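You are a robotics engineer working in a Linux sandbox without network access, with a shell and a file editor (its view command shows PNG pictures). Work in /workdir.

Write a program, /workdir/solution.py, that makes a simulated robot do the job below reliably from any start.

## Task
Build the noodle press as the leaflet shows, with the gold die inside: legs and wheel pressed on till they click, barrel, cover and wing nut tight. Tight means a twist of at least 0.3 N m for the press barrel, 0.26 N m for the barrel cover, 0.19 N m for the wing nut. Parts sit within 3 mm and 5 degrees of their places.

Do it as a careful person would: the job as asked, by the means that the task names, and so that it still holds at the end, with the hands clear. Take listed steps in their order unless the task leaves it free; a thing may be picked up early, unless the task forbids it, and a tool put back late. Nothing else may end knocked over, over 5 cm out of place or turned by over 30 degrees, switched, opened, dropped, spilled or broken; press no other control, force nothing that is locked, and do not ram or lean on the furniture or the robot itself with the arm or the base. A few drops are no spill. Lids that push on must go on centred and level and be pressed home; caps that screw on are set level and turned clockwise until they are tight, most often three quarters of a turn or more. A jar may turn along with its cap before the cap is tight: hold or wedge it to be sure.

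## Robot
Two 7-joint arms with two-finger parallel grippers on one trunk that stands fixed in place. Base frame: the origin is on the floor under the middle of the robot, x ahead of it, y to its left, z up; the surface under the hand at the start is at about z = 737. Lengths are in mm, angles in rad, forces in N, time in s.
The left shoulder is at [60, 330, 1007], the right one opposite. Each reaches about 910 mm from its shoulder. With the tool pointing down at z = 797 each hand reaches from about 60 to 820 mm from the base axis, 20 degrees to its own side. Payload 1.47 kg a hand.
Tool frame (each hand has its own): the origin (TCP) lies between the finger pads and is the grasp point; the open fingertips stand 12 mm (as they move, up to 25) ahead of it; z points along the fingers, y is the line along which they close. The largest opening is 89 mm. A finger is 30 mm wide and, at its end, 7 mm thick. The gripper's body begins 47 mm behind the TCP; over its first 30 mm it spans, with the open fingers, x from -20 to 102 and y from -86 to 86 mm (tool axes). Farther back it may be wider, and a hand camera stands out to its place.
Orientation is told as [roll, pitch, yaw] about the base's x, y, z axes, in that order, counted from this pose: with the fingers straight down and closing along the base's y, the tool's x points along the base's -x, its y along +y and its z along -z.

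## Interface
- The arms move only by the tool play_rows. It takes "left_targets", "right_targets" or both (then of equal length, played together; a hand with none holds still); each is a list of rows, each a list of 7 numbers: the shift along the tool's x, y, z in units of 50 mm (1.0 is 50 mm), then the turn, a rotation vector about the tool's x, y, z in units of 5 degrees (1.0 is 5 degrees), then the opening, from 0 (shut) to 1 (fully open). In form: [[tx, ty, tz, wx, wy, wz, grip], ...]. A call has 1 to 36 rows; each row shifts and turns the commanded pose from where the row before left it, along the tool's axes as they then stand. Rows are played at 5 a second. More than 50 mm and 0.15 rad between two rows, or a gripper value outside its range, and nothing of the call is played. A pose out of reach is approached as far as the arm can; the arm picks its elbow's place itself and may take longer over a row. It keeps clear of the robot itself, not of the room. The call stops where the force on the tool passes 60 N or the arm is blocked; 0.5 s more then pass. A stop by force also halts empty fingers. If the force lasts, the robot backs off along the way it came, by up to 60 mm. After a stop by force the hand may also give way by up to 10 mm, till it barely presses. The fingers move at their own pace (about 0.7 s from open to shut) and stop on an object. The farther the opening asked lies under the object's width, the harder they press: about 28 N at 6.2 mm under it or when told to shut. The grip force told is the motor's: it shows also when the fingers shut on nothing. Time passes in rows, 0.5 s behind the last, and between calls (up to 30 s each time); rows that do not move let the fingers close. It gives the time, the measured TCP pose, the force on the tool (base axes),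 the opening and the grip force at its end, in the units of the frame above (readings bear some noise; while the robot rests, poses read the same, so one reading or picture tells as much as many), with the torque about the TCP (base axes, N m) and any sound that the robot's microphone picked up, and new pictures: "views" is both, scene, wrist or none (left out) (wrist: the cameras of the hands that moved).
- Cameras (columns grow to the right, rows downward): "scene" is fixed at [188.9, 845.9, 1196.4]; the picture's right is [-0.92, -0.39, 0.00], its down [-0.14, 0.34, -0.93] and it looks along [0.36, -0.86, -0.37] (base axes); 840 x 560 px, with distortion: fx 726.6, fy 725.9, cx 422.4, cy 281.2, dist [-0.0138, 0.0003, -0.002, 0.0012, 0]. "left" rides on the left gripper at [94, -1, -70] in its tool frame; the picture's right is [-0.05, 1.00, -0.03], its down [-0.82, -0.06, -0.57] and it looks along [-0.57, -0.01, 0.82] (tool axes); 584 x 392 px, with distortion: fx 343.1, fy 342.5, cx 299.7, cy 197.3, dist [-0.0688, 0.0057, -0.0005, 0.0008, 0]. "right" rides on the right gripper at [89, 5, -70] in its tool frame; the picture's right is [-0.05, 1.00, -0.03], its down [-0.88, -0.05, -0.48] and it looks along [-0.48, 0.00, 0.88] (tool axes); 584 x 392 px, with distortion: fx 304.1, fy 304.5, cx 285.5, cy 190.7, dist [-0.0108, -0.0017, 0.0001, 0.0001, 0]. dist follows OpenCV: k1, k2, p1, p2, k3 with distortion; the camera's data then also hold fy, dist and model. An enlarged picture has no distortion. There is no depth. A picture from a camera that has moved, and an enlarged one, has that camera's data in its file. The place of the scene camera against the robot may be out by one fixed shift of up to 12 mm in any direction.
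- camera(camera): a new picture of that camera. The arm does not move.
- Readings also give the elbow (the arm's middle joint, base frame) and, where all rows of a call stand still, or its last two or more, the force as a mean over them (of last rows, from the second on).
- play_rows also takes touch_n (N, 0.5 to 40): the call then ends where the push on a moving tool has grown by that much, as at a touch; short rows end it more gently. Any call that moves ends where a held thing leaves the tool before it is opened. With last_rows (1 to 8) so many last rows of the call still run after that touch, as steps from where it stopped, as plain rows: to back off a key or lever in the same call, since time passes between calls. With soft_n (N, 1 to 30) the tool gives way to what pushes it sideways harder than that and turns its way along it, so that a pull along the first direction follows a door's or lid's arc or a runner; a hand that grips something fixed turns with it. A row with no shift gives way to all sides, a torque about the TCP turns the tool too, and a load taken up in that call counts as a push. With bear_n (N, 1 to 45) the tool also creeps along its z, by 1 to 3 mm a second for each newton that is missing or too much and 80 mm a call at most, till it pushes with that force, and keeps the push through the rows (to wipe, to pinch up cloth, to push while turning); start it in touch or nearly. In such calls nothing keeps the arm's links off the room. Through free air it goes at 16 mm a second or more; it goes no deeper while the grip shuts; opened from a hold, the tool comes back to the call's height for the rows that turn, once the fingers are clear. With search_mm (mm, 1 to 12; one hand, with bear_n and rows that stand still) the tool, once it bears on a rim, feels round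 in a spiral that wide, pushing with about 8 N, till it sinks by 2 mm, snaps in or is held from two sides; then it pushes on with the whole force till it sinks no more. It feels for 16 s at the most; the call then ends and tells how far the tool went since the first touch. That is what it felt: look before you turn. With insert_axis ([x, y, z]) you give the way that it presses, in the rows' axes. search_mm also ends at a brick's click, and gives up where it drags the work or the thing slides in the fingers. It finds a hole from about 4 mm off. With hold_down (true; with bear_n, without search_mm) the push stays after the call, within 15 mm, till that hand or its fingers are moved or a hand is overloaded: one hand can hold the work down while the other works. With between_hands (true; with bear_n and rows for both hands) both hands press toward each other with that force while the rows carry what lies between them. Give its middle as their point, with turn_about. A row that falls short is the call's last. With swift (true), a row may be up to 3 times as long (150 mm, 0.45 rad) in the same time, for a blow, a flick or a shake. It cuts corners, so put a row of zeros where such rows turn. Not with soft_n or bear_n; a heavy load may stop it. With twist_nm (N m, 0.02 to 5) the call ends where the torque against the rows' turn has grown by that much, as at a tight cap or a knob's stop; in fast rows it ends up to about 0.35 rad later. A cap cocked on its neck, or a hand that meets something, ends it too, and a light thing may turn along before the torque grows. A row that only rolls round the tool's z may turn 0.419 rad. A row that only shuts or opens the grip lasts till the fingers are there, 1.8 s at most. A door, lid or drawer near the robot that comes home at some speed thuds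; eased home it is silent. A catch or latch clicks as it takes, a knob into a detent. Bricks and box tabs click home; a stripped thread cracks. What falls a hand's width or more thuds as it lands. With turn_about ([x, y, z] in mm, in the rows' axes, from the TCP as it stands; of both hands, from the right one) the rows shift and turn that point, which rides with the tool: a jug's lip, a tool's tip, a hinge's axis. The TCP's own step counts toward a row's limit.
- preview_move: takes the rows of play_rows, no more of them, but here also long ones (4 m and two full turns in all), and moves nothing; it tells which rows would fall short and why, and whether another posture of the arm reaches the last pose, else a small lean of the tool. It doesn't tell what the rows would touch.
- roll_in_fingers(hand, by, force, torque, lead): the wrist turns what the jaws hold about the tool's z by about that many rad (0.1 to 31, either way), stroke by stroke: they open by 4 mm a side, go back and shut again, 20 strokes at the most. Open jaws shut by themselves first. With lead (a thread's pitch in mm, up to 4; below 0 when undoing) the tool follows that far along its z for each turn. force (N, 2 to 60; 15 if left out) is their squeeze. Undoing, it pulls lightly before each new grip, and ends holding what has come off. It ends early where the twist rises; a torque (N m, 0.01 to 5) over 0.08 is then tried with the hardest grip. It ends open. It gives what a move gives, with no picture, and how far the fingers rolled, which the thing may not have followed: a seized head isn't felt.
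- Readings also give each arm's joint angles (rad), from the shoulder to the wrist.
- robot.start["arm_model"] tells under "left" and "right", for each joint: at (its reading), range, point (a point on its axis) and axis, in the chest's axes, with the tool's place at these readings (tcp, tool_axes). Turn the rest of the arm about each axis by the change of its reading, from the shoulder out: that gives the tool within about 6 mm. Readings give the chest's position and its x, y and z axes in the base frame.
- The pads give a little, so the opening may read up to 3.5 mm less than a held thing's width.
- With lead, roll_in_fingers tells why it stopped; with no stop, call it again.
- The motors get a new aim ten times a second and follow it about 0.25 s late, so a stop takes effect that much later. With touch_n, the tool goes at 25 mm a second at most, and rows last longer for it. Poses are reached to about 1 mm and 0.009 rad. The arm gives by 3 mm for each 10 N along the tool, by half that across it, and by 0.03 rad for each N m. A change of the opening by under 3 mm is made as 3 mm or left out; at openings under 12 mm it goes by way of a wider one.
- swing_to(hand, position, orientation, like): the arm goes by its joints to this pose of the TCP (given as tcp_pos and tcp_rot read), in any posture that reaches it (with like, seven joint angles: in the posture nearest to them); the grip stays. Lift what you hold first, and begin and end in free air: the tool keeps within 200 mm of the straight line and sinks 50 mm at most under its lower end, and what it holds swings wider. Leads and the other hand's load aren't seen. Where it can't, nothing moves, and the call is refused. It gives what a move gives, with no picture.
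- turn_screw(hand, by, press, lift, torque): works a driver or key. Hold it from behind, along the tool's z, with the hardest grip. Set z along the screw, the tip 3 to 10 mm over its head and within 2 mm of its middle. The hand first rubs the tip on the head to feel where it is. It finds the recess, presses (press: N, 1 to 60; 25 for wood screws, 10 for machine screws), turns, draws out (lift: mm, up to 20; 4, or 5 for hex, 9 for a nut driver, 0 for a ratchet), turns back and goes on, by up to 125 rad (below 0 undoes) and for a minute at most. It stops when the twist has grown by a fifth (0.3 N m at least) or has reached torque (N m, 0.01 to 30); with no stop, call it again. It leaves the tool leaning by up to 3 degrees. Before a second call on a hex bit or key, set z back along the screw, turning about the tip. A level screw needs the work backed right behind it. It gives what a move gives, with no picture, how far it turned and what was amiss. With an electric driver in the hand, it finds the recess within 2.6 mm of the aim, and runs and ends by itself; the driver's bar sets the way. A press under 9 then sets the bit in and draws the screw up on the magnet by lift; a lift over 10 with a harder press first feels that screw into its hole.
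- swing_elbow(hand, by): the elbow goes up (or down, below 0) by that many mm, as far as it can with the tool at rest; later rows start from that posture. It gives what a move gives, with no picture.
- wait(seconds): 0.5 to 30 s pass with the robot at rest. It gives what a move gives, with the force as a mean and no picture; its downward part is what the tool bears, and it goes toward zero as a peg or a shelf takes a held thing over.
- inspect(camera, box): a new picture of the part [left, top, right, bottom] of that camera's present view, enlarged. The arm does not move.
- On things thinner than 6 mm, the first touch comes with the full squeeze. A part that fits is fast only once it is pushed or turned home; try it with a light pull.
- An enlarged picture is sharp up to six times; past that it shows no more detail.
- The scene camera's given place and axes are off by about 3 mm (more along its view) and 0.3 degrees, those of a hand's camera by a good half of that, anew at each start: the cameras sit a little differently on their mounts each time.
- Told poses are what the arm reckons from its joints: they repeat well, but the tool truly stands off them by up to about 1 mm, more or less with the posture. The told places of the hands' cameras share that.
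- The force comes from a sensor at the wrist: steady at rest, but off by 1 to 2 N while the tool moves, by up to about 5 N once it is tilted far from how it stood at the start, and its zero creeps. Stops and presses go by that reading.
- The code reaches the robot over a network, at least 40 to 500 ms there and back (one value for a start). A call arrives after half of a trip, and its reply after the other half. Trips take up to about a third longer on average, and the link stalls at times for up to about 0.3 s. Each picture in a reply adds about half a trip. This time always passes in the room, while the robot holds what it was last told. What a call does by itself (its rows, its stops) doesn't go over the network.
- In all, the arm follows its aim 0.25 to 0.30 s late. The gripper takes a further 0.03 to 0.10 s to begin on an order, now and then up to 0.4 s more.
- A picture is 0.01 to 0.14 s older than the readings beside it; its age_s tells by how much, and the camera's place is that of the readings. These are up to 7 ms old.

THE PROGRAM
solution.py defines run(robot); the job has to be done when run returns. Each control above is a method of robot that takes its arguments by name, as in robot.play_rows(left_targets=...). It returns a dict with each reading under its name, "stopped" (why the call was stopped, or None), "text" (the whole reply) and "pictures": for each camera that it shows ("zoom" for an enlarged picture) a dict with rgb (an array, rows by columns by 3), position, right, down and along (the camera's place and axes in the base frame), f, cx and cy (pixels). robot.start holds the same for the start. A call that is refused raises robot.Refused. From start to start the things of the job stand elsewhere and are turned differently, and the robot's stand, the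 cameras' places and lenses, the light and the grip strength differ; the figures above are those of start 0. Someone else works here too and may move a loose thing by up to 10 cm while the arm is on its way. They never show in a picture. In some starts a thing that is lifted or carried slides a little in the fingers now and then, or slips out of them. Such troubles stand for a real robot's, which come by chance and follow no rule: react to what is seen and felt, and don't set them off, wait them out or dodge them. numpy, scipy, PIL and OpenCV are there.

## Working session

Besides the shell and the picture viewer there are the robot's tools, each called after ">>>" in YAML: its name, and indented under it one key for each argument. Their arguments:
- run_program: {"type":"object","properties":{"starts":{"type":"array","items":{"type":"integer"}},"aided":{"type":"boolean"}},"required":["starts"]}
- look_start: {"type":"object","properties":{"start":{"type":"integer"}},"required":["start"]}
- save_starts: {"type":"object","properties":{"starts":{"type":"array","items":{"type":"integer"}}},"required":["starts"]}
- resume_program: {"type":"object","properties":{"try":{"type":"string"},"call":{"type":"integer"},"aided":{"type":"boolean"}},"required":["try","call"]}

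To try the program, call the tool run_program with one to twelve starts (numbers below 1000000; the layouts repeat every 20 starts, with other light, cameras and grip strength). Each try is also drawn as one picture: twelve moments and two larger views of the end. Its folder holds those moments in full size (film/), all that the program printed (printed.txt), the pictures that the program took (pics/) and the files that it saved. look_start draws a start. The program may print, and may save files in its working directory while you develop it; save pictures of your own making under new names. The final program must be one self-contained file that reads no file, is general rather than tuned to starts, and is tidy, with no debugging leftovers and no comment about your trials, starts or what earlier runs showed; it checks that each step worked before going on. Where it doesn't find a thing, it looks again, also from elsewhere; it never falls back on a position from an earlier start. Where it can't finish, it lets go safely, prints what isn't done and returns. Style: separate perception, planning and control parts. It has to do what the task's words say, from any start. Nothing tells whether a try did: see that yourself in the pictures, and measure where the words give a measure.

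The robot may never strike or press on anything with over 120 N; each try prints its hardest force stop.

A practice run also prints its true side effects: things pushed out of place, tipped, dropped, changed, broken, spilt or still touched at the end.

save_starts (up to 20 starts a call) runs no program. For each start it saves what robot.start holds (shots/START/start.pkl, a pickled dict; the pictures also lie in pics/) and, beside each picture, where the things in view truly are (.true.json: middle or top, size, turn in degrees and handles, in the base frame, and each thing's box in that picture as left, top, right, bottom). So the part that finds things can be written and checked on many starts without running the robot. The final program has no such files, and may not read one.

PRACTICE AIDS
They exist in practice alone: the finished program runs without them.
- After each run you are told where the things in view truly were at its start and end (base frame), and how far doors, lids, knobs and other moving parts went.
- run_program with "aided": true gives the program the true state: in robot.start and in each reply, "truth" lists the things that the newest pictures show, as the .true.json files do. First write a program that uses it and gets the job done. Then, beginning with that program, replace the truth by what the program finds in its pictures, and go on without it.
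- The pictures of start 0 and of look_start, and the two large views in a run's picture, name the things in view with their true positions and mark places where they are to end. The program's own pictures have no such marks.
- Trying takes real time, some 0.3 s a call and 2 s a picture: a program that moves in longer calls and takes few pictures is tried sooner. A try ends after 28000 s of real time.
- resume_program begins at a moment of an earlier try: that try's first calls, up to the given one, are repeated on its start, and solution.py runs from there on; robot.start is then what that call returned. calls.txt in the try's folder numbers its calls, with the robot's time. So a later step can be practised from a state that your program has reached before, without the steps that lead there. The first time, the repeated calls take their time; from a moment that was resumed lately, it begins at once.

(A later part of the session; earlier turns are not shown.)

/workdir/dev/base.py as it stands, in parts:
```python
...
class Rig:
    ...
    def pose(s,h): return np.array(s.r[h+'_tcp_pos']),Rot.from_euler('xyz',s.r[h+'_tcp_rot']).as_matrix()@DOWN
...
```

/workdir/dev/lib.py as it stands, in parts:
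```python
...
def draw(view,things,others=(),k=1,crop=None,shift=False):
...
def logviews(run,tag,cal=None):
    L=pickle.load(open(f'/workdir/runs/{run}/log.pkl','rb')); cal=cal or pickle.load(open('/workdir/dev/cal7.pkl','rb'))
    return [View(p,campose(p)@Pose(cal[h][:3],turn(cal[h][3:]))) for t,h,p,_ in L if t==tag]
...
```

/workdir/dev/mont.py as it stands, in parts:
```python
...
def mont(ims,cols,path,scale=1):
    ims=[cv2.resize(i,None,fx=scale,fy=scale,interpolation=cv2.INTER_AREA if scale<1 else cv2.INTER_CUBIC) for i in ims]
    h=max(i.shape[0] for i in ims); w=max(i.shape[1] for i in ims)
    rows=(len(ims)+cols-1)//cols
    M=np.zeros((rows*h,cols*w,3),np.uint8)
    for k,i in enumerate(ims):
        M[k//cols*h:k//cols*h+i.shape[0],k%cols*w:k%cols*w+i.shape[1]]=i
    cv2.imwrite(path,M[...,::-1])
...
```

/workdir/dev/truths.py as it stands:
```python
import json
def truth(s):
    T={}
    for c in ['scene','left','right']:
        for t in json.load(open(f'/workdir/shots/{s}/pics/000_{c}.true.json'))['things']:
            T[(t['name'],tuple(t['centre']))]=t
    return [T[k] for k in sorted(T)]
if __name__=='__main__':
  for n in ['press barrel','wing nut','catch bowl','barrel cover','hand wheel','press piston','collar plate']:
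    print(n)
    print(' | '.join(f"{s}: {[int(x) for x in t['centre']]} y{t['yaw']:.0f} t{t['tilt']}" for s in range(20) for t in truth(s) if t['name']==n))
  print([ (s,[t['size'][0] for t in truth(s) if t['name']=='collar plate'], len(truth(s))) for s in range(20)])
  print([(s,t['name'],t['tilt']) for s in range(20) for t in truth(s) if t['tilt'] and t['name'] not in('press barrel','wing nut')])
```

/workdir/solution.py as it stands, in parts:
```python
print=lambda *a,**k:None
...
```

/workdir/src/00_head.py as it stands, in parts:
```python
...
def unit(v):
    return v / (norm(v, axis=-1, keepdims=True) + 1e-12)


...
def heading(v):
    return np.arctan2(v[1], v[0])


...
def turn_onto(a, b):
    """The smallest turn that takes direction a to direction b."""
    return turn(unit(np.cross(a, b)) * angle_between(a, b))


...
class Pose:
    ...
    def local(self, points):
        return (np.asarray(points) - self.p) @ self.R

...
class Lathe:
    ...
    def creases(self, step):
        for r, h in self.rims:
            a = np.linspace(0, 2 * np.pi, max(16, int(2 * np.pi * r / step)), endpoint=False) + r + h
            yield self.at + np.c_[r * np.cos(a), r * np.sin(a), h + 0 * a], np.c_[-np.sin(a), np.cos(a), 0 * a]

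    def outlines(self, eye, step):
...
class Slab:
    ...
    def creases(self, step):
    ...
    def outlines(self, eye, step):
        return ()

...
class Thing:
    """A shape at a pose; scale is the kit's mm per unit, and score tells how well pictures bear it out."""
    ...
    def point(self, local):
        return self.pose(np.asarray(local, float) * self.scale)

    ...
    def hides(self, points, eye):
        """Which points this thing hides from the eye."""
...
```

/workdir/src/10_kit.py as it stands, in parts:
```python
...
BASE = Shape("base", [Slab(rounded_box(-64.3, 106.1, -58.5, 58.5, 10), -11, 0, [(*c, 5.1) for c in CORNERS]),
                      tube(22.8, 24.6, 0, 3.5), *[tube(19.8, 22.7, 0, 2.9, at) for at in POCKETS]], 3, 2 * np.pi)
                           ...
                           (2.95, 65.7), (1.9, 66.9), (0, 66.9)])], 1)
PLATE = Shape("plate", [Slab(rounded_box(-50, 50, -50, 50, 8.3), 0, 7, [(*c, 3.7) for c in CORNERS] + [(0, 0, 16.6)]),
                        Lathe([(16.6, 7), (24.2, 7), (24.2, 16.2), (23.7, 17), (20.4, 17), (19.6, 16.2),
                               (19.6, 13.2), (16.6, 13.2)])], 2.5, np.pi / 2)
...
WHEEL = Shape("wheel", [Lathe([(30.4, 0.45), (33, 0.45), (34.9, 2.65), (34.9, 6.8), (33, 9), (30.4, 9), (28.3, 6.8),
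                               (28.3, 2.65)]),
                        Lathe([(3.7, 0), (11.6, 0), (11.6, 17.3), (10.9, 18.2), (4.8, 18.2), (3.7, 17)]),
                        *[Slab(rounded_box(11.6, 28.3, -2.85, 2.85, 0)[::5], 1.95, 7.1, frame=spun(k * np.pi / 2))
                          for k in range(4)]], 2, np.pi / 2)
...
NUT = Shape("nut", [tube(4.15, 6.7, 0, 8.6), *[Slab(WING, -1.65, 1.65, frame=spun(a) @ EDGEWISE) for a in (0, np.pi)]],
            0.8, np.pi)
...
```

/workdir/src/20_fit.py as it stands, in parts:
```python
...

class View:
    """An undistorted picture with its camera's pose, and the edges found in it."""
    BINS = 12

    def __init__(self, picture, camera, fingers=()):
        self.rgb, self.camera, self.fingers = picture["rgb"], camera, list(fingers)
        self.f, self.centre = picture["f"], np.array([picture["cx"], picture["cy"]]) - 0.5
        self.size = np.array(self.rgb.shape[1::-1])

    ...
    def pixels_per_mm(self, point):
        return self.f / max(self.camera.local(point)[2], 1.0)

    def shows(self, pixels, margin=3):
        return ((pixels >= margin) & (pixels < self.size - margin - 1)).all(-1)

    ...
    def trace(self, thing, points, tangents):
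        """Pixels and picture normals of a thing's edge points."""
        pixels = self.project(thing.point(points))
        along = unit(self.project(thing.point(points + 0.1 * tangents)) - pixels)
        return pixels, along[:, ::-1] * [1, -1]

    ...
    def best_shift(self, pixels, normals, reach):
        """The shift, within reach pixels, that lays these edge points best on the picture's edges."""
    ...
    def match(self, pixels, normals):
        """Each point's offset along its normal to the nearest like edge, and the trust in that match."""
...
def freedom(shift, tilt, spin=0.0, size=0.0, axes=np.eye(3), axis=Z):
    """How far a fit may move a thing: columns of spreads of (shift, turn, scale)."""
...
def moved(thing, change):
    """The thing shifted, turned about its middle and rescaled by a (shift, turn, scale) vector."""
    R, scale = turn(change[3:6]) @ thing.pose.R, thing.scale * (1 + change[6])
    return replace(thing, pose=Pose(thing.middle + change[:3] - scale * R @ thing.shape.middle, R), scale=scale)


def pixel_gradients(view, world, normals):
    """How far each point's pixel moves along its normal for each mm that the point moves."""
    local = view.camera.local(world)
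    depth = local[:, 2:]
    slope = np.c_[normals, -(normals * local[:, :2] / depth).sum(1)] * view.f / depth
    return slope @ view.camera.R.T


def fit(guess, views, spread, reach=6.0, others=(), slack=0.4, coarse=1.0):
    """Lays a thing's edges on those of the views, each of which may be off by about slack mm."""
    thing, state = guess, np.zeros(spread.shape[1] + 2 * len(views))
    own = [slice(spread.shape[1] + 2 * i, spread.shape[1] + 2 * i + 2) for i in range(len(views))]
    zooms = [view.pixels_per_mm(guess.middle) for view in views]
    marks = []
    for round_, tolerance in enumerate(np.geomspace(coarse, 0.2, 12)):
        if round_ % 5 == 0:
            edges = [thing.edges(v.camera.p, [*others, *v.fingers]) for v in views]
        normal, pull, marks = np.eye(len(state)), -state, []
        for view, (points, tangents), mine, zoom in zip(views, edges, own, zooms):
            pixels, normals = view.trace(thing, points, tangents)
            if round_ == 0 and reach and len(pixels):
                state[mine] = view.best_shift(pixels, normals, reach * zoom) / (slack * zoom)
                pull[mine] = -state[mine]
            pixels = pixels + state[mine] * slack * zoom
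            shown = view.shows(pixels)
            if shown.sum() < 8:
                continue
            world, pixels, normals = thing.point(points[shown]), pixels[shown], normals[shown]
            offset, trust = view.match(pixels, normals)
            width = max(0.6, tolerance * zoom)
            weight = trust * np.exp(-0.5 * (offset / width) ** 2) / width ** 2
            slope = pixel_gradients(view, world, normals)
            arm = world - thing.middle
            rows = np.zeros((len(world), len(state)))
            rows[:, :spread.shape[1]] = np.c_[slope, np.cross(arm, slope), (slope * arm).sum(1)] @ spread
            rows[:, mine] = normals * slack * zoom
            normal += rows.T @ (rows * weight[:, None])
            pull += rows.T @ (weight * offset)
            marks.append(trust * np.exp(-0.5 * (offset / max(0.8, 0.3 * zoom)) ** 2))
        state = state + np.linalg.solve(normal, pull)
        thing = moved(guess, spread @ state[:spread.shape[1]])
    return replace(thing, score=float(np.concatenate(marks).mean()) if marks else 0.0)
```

View /workdir/pics/m.png

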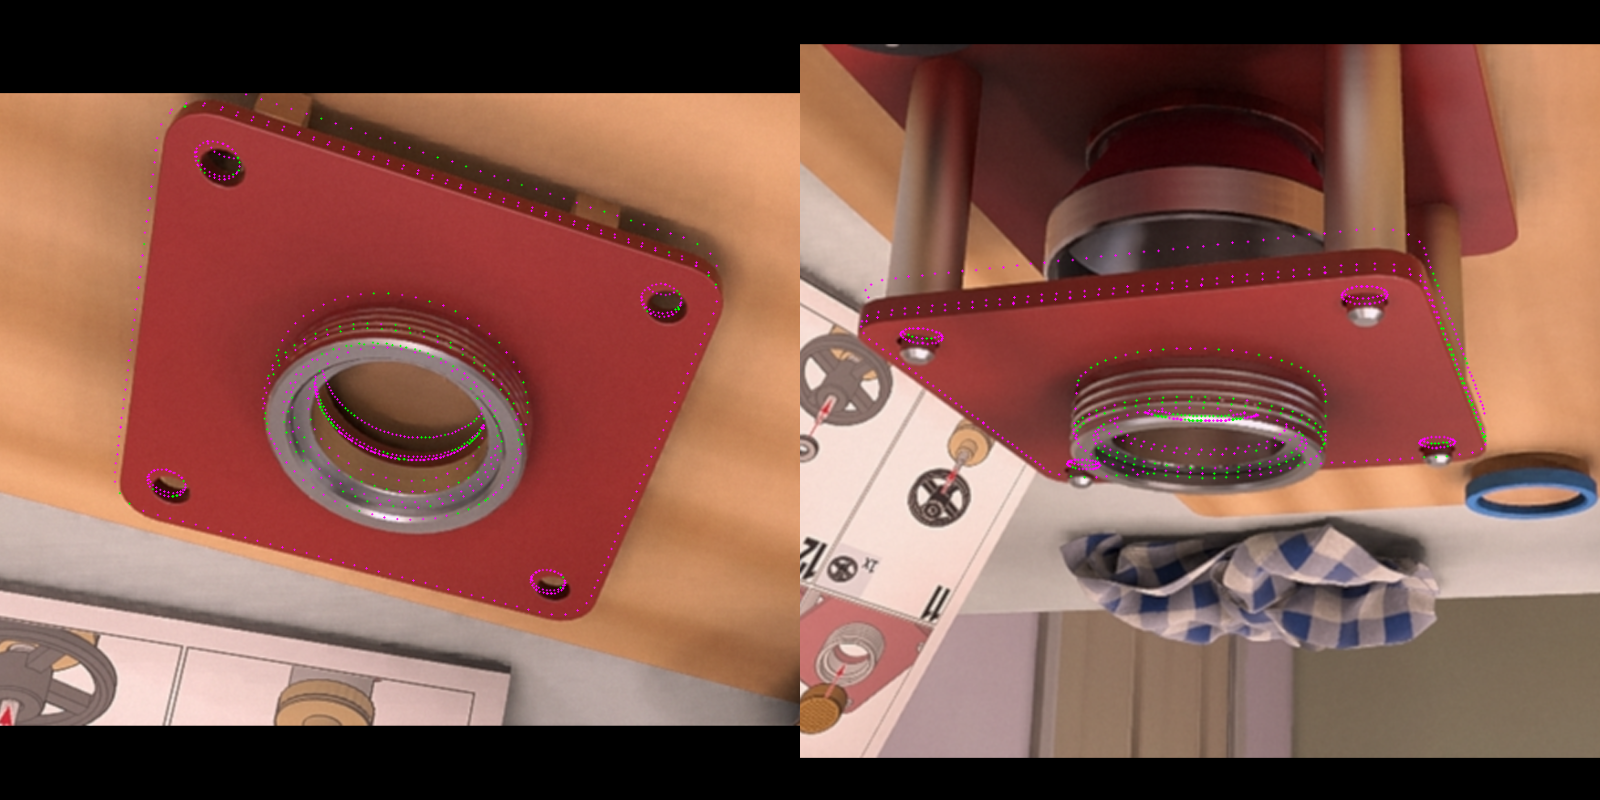

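```bash
cd /workdir && python - <<'E'
s=open('src/20_fit.py').read()
a=s.index('def fit(')
s=s[:a]+'''def fit(guess, views, spread, reach=6.0, others=(), slack=0.4, coarse=1.0):
    """Lays a thing's edges on those of the views, each of which may be off by about slack mm."""
    spread = np.c_[np.eye(7)[6] * SHAPE_ERROR, spread]
    shared = spread.shape[1]
    thing, state = guess, np.zeros(shared + 2 * len(views))
    own = [slice(shared + 2 * i, shared + 2 * i + 2) for i in range(len(views))]
    zooms = [view.pixels_per_mm(guess.middle) for view in views]
    marks = []
    for round_, tolerance in enumerate(np.geomspace(coarse, 0.2, 12)):
        if round_ % 5 == 0:
            edges = [thing.edges(v.camera.p, [*others, *v.fingers]) for v in views]
        normal, pull, marks = np.eye(len(state)), -state, [np.zeros(10)]
        for view, (points, tangents), mine, zoom in zip(views, edges, own, zooms):
            pixels, normals = view.trace(thing, points, tangents)
            if round_ == 0 and reach and view.shows(pixels).sum() > 8:
                state[mine] = view.best_shift(pixels, normals, reach * zoom) / (slack * zoom)
                pull[mine] = -state[mine]
            pixels = pixels + state[mine] * slack * zoom
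            shown = view.shows(pixels)
            if shown.sum() < 8:
                continue
            world, pixels, normals = thing.point(points[shown]), pixels[shown], normals[shown]
            offset, trust = view.match(pixels, normals)
            width = max(0.6, tolerance * zoom)
            weight = trust * np.exp(-0.5 * (offset / width) ** 2) / width ** 2 * min(1, 80 / len(points))
            slope = pixel_gradients(view, world, normals)
            arm = world - thing.middle
            rows = np.zeros((len(world), len(state)))
            rows[:, :shared] = np.c_[slope, np.cross(arm, slope), (slope * arm).sum(1)] @ spread
            rows[:, mine] = normals * slack * zoom
            normal += rows.T @ (rows * weight[:, None])
            pull += rows.T @ (weight * offset)
            marks.append(trust * np.exp(-0.5 * (offset / max(0.8, 0.3 * zoom)) ** 2))
        state = state + np.linalg.solve(normal, pull)
        thing = moved(guess, spread @ state[:shared])
    discord = np.mean(state[shared:] ** 2) if views else 0.0
    score = np.concatenate(marks).mean() / (1 + (discord / 25) ** 2)
    return replace(moved(guess, spread[:, 1:] @ state[1:shared]), score=float(score))
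'''
s=s.replace('class View:','SHAPE_ERROR = 0.003\n\n\nclass View:')
open('src/20_fit.py','w').write(s)
s=open('src/10_kit.py').read()
s=s.replace("8.3), 0, 7,","8.3), 0, 4.5,").replace("(16.6, 7), (24.2, 7)","(16.6, 4.5), (24.2, 4.5)")
open('src/10_kit.py','w').write(s)
E
cat >> dev/lib.py <<'E'
def rims(obs,tol=.3):
    """obs: (view, thing, others) with the thing laid on that view; prints per rim dr, dh and support"""
    S=obs[0][1].shape; G={}
    for v,t,oth in obs:
        eye=t.pose.local(v.camera.p)/t.scale; lines=[]
        for i,so in enumerate(S.solids):
            if isinstance(so,Lathe):
                for rim,(P,T) in zip(so.rims,so.creases(S.step)): lines.append(((i,)+tuple(map(float,rim)),P,T,np.cross(T,Z),Z))
                for P,T in so.outlines(eye,S.step): q=P-so.at; lines.append(((i,round(float(norm(q[:,:2],axis=1).mean()),2),'side%.0f'%q[:,2].mean()),P,T,unit(q*[1,1,0]),0*Z))
            else:
                ax=so.frame.axis
                for P,T in so.creases(S.step):
                    q=so.frame.local(P); hole=np.ptp(T,axis=0).max()>1; nm='hole%.0f'%(np.ptp(q[:,0])/2) if hole else 'edge%.0f'%(heading(T[0]@so.frame.R)/DEG) if len(P)>3 else 'corner'
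                    lines.append(((min(i,2) if S is WHEEL else min(i,1) if S is NUT else i,nm,round(float(q[0,2]),2)),P,T,np.cross(T,ax),ax))
        for key,P,T,out,ax in lines:
            W=t.point(P); k=np.ones(len(P),bool)
            for o in(t,*oth,*v.fingers): k&=~o.hides(W,v.camera.p)
            u,n=v.trace(t,P,T); k&=v.shows(u)
            if k.sum()<1: continue
            z=v.pixels_per_mm(t.middle); o,w=v.match(u[k],n[k]); w=w*np.exp(-.5*(o/max(.8,tol*z))**2); g=pixel_gradients(v,W[k],n[k])@t.pose.R*t.scale
            G.setdefault(key,[]).append(np.c_[(g*out[k]).sum(1)/z,g@ax/z,o/z,w])
    for key,rows in G.items():
        r=np.vstack(rows); w=r[:,3]
        if len(r)<5*len(obs): continue
        x=np.linalg.solve(r[:,:2].T@(r[:,:2]*w[:,None])+np.eye(2)*.02*w.sum()+1e-6*np.eye(2),r[:,:2].T@(w*r[:,2]))
        print('%s %+.2f %+.2f s%.2f n%d;'%(','.join(map(str,key)),*x,w.mean(),len(r)/len(obs)),end=' ')
    print()
def laid(t,v,oth=()): return fit(t,[v],freedom([2,2,.01],0,axes=turn_onto(Z,unit(t.middle-v.camera.p))),reach=1,others=oth,slack=.01)
E
cat > dev/b.py <<'E'
from cad import *
V=logviews('007_start2','collar plate'); W=logviews('009_start2','collar plate')[2:]
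f=fit(Thing(PLATE,P(568.3,144,770,-3),1.1776),V,freedom(1,0,.03),3); g=fit(Thing(PLATE,P(521.3,-51.5,831,-4),1.1776),W,freedom(1,0,.03),3); print(f.score,f.pose.p,g.score,g.pose.p)
rims([(v,laid(f,v),()) for v in V]+[(v,laid(g,v),()) for v in W])
V=logviews('007_start2','base'); f=fit(Thing(BASE,P(520.9,-51,772,-93.95),1.1776),V,freedom(1,0,.03),3); print(f.score,f.pose.p); rims([(v,laid(f,v),()) for v in V])
mont([draw(V[0],[laid(f,V[0])],k=2),draw(W[1],[laid(g,W[1])],k=2)],2,'pics/m.png',.8)
E
python dev/b.py
```

```text
0.7629853201316401 [568.44 144.68 771.14] 0.7101132047248215 [521.22 -50.64 830.82]
0,edge-90,0.0 +0.16 +0.37 s0.51 n16; 0,hole4,0.0 -0.01 -0.05 s0.51 n33; 0,hole17,0.0 +0.01 -0.08 s0.77 n51; 0,corner,4.5 -0.08 -0.00 s0.70 n15; 0,edge180,4.5 -0.21 +0.20 s0.62 n29; 0,edge-90,4.5 -0.12 +0.00 s0.77 n33; 0,edge0,4.5 -0.21 -0.18 s0.61 n30; 0,edge90,4.5 -0.20 +0.18 s0.78 n32; 0,hole4,4.5 +0.00 +0.02 s0.69 n104; 0,hole17,4.5 +0.05 +0.04 s0.81 n54; 1,16.6,4.5 +0.03 +0.06 s0.82 n17; 1,24.2,4.5 -0.05 +0.09 s0.66 n25; 1,24.2,16.2 -0.09 -0.23 s0.50 n46; 1,23.7,17.0 -0.19 -0.05 s0.53 n59; 1,20.4,17.0 -0.03 -0.17 s0.72 n51; 1,19.6,16.2 -0.07 -0.01 s0.73 n45; 1,19.6,13.2 +0.07 +0.15 s0.63 n26; 1,16.6,13.2 +0.01 -0.17 s0.82 n37; 1,24.2,side10 -0.04 +0.00 s0.62 n8; 0,edge180,0.0 -0.27 -0.05 s0.40 n11; 0,edge0,0.0 -0.08 -0.30 s0.72 n11; 
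0.7353104753918159 [520.9  -50.81 772.32]
0,hole5,-11.0 -0.01 +0.10 s0.61 n47; 0,corner,0.0 -0.09 -0.30 s0.58 n7; 0,edge180,0.0 -0.17 -0.11 s0.61 n44; 0,edge-90,0.0 -0.22 -0.04 s0.52 n30; 0,edge0,0.0 -0.15 -0.20 s0.63 n29; 0,edge90,0.0 -0.14 -0.32 s0.53 n6; 0,hole5,0.0 -0.01 -0.14 s0.82 n120; 1,22.8,0.0 -0.07 -0.13 s0.62 n31; 1,24.6,0.0 +0.02 -0.20 s0.66 n15; 1,24.6,3.5 -0.05 +0.15 s0.82 n51; 1,22.8,3.5 +0.11 -0.00 s0.79 n47; 2,19.8,0.0 +0.02 -0.19 s0.57 n11; 2,22.7,0.0 -0.04 -0.33 s0.59 n15; 2,22.7,2.9 +0.01 -0.12 s0.58 n27; 2,19.8,2.9 -0.03 -0.17 s0.56 n23; 3,19.8,0.0 +0.07 -0.33 s0.21 n7; 3,22.7,0.0 -0.02 -0.34 s0.62 n13; 3,22.7,2.9 -0.02 -0.13 s0.67 n21; 3,19.8,2.9 +0.02 -0.23 s0.54 n18; 0,edge180,-11.0 -0.23 -0.26 s0.26 n8; 
```

View /workdir/pics/m.png

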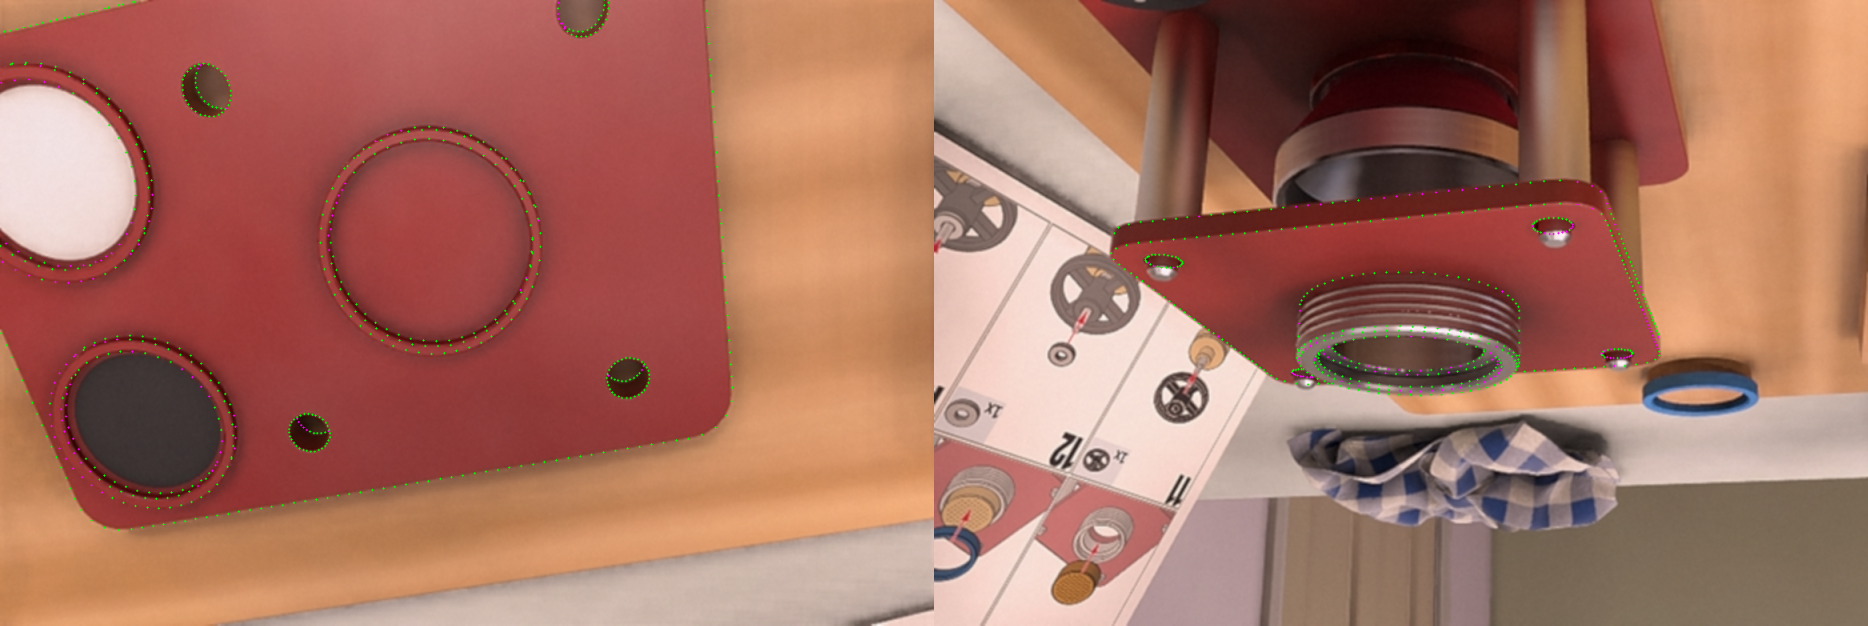

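```bash
cd /workdir && ls -la . src dev && wc -l src/*.py dev/*.py && ls runs | head -50
```

```text
.:
total 44
drwxr-xr-x  8 agent agent  4096 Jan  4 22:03 .
drwxr-xr-x 22 root  root   4096 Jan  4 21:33 ..
drwxr-xr-x  2 agent agent  4096 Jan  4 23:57 dev
drwxr-xr-x  2 agent agent  4096 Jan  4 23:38 pics
drwxr-xr-x 30 agent agent  4096 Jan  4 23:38 runs
drwxr-xr-x 42 agent agent  4096 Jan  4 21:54 shots
-rw-r--r--  1 agent agent 10482 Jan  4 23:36 solution.py
drwxr-xr-x  2 agent agent  4096 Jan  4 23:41 src
drwxr-xr-x  3 agent agent  4096 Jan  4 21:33 start0

dev:
total 88
drwxr-xr-x 2 agent agent 4096 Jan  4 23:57 .
drwxr-xr-x 8 agent agent 4096 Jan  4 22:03 ..
-rw-r--r-- 1 agent agent  642 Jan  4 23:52 a.py
-rw-r--r-- 1 agent agent  602 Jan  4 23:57 b.py
-rw-r--r-- 1 agent agent 2854 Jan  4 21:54 base.py
-rw-r--r-- 1 agent agent 3753 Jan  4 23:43 bases.pkl
-rw-r--r-- 1 agent agent 5167 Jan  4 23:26 cad.py
-rw-r--r-- 1 agent agent  293 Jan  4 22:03 cal7.pkl
-rw-r--r-- 1 agent agent 1885 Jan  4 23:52 det.py
-rw-r--r-- 1 agent agent 4341 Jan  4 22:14 ex1.py
-rw-r--r-- 1 agent agent 3262 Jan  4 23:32 ex2.py
-rw-r--r-- 1 agent agent 5893 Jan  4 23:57 lib.py
-rw-r--r-- 1 agent agent  343 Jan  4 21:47 m.py
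-rw-r--r-- 1 agent agent  426 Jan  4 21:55 mc.py
-rw-r--r-- 1 agent agent 1308 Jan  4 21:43 mont.py
-rw-r--r-- 1 agent agent  946 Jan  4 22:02 ortho.py
-rw-r--r-- 1 agent agent  309 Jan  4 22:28 p.sh
-rw-r--r-- 1 agent agent  308 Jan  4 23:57 scales.pkl
-rw-r--r-- 1 agent agent  788 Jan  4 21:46 truths.py

src:
total 48
drwxr-xr-x 2 agent agent 4096 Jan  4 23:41 .
drwxr-xr-x 8 agent agent 4096 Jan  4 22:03 ..
-rw-r--r-- 1 agent agent 9692 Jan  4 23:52 00_head.py
-rw-r--r-- 1 agent agent 3951 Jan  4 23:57 10_kit.py
-rw-r--r-- 1 agent agent 9308 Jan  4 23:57 20_fit.py
-rw-r--r-- 1 agent agent 2671 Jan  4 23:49 22_camera.py
-rw-r--r-- 1 agent agent 7354 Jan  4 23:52 24_search.py
  267 src/00_head.py
   58 src/10_kit.py
  186 src/20_fit.py
   51 src/22_camera.py
  144 src/24_search.py
    7 dev/a.py
    6 dev/b.py
   48 dev/base.py
   49 dev/cad.py
   23 dev/det.py
   66 dev/ex1.py
   52 dev/ex2.py
   87 dev/lib.py
    7 dev/m.py
    9 dev/mc.py
   20 dev/mont.py
   17 dev/ortho.py
   13 dev/truths.py
 1110 total
002_start1
003_start0
005_start0
006_start0
007_start2
008_start2
009_start2
010_start2
011_start0
011_start1
011_start3
012_start10
012_start11
012_start12
012_start13
012_start14
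012_start2
012_start4
012_start5
012_start6
012_start7
012_start8
012_start9
013_start15
013_start16
013_start17
013_start18
013_start19
```

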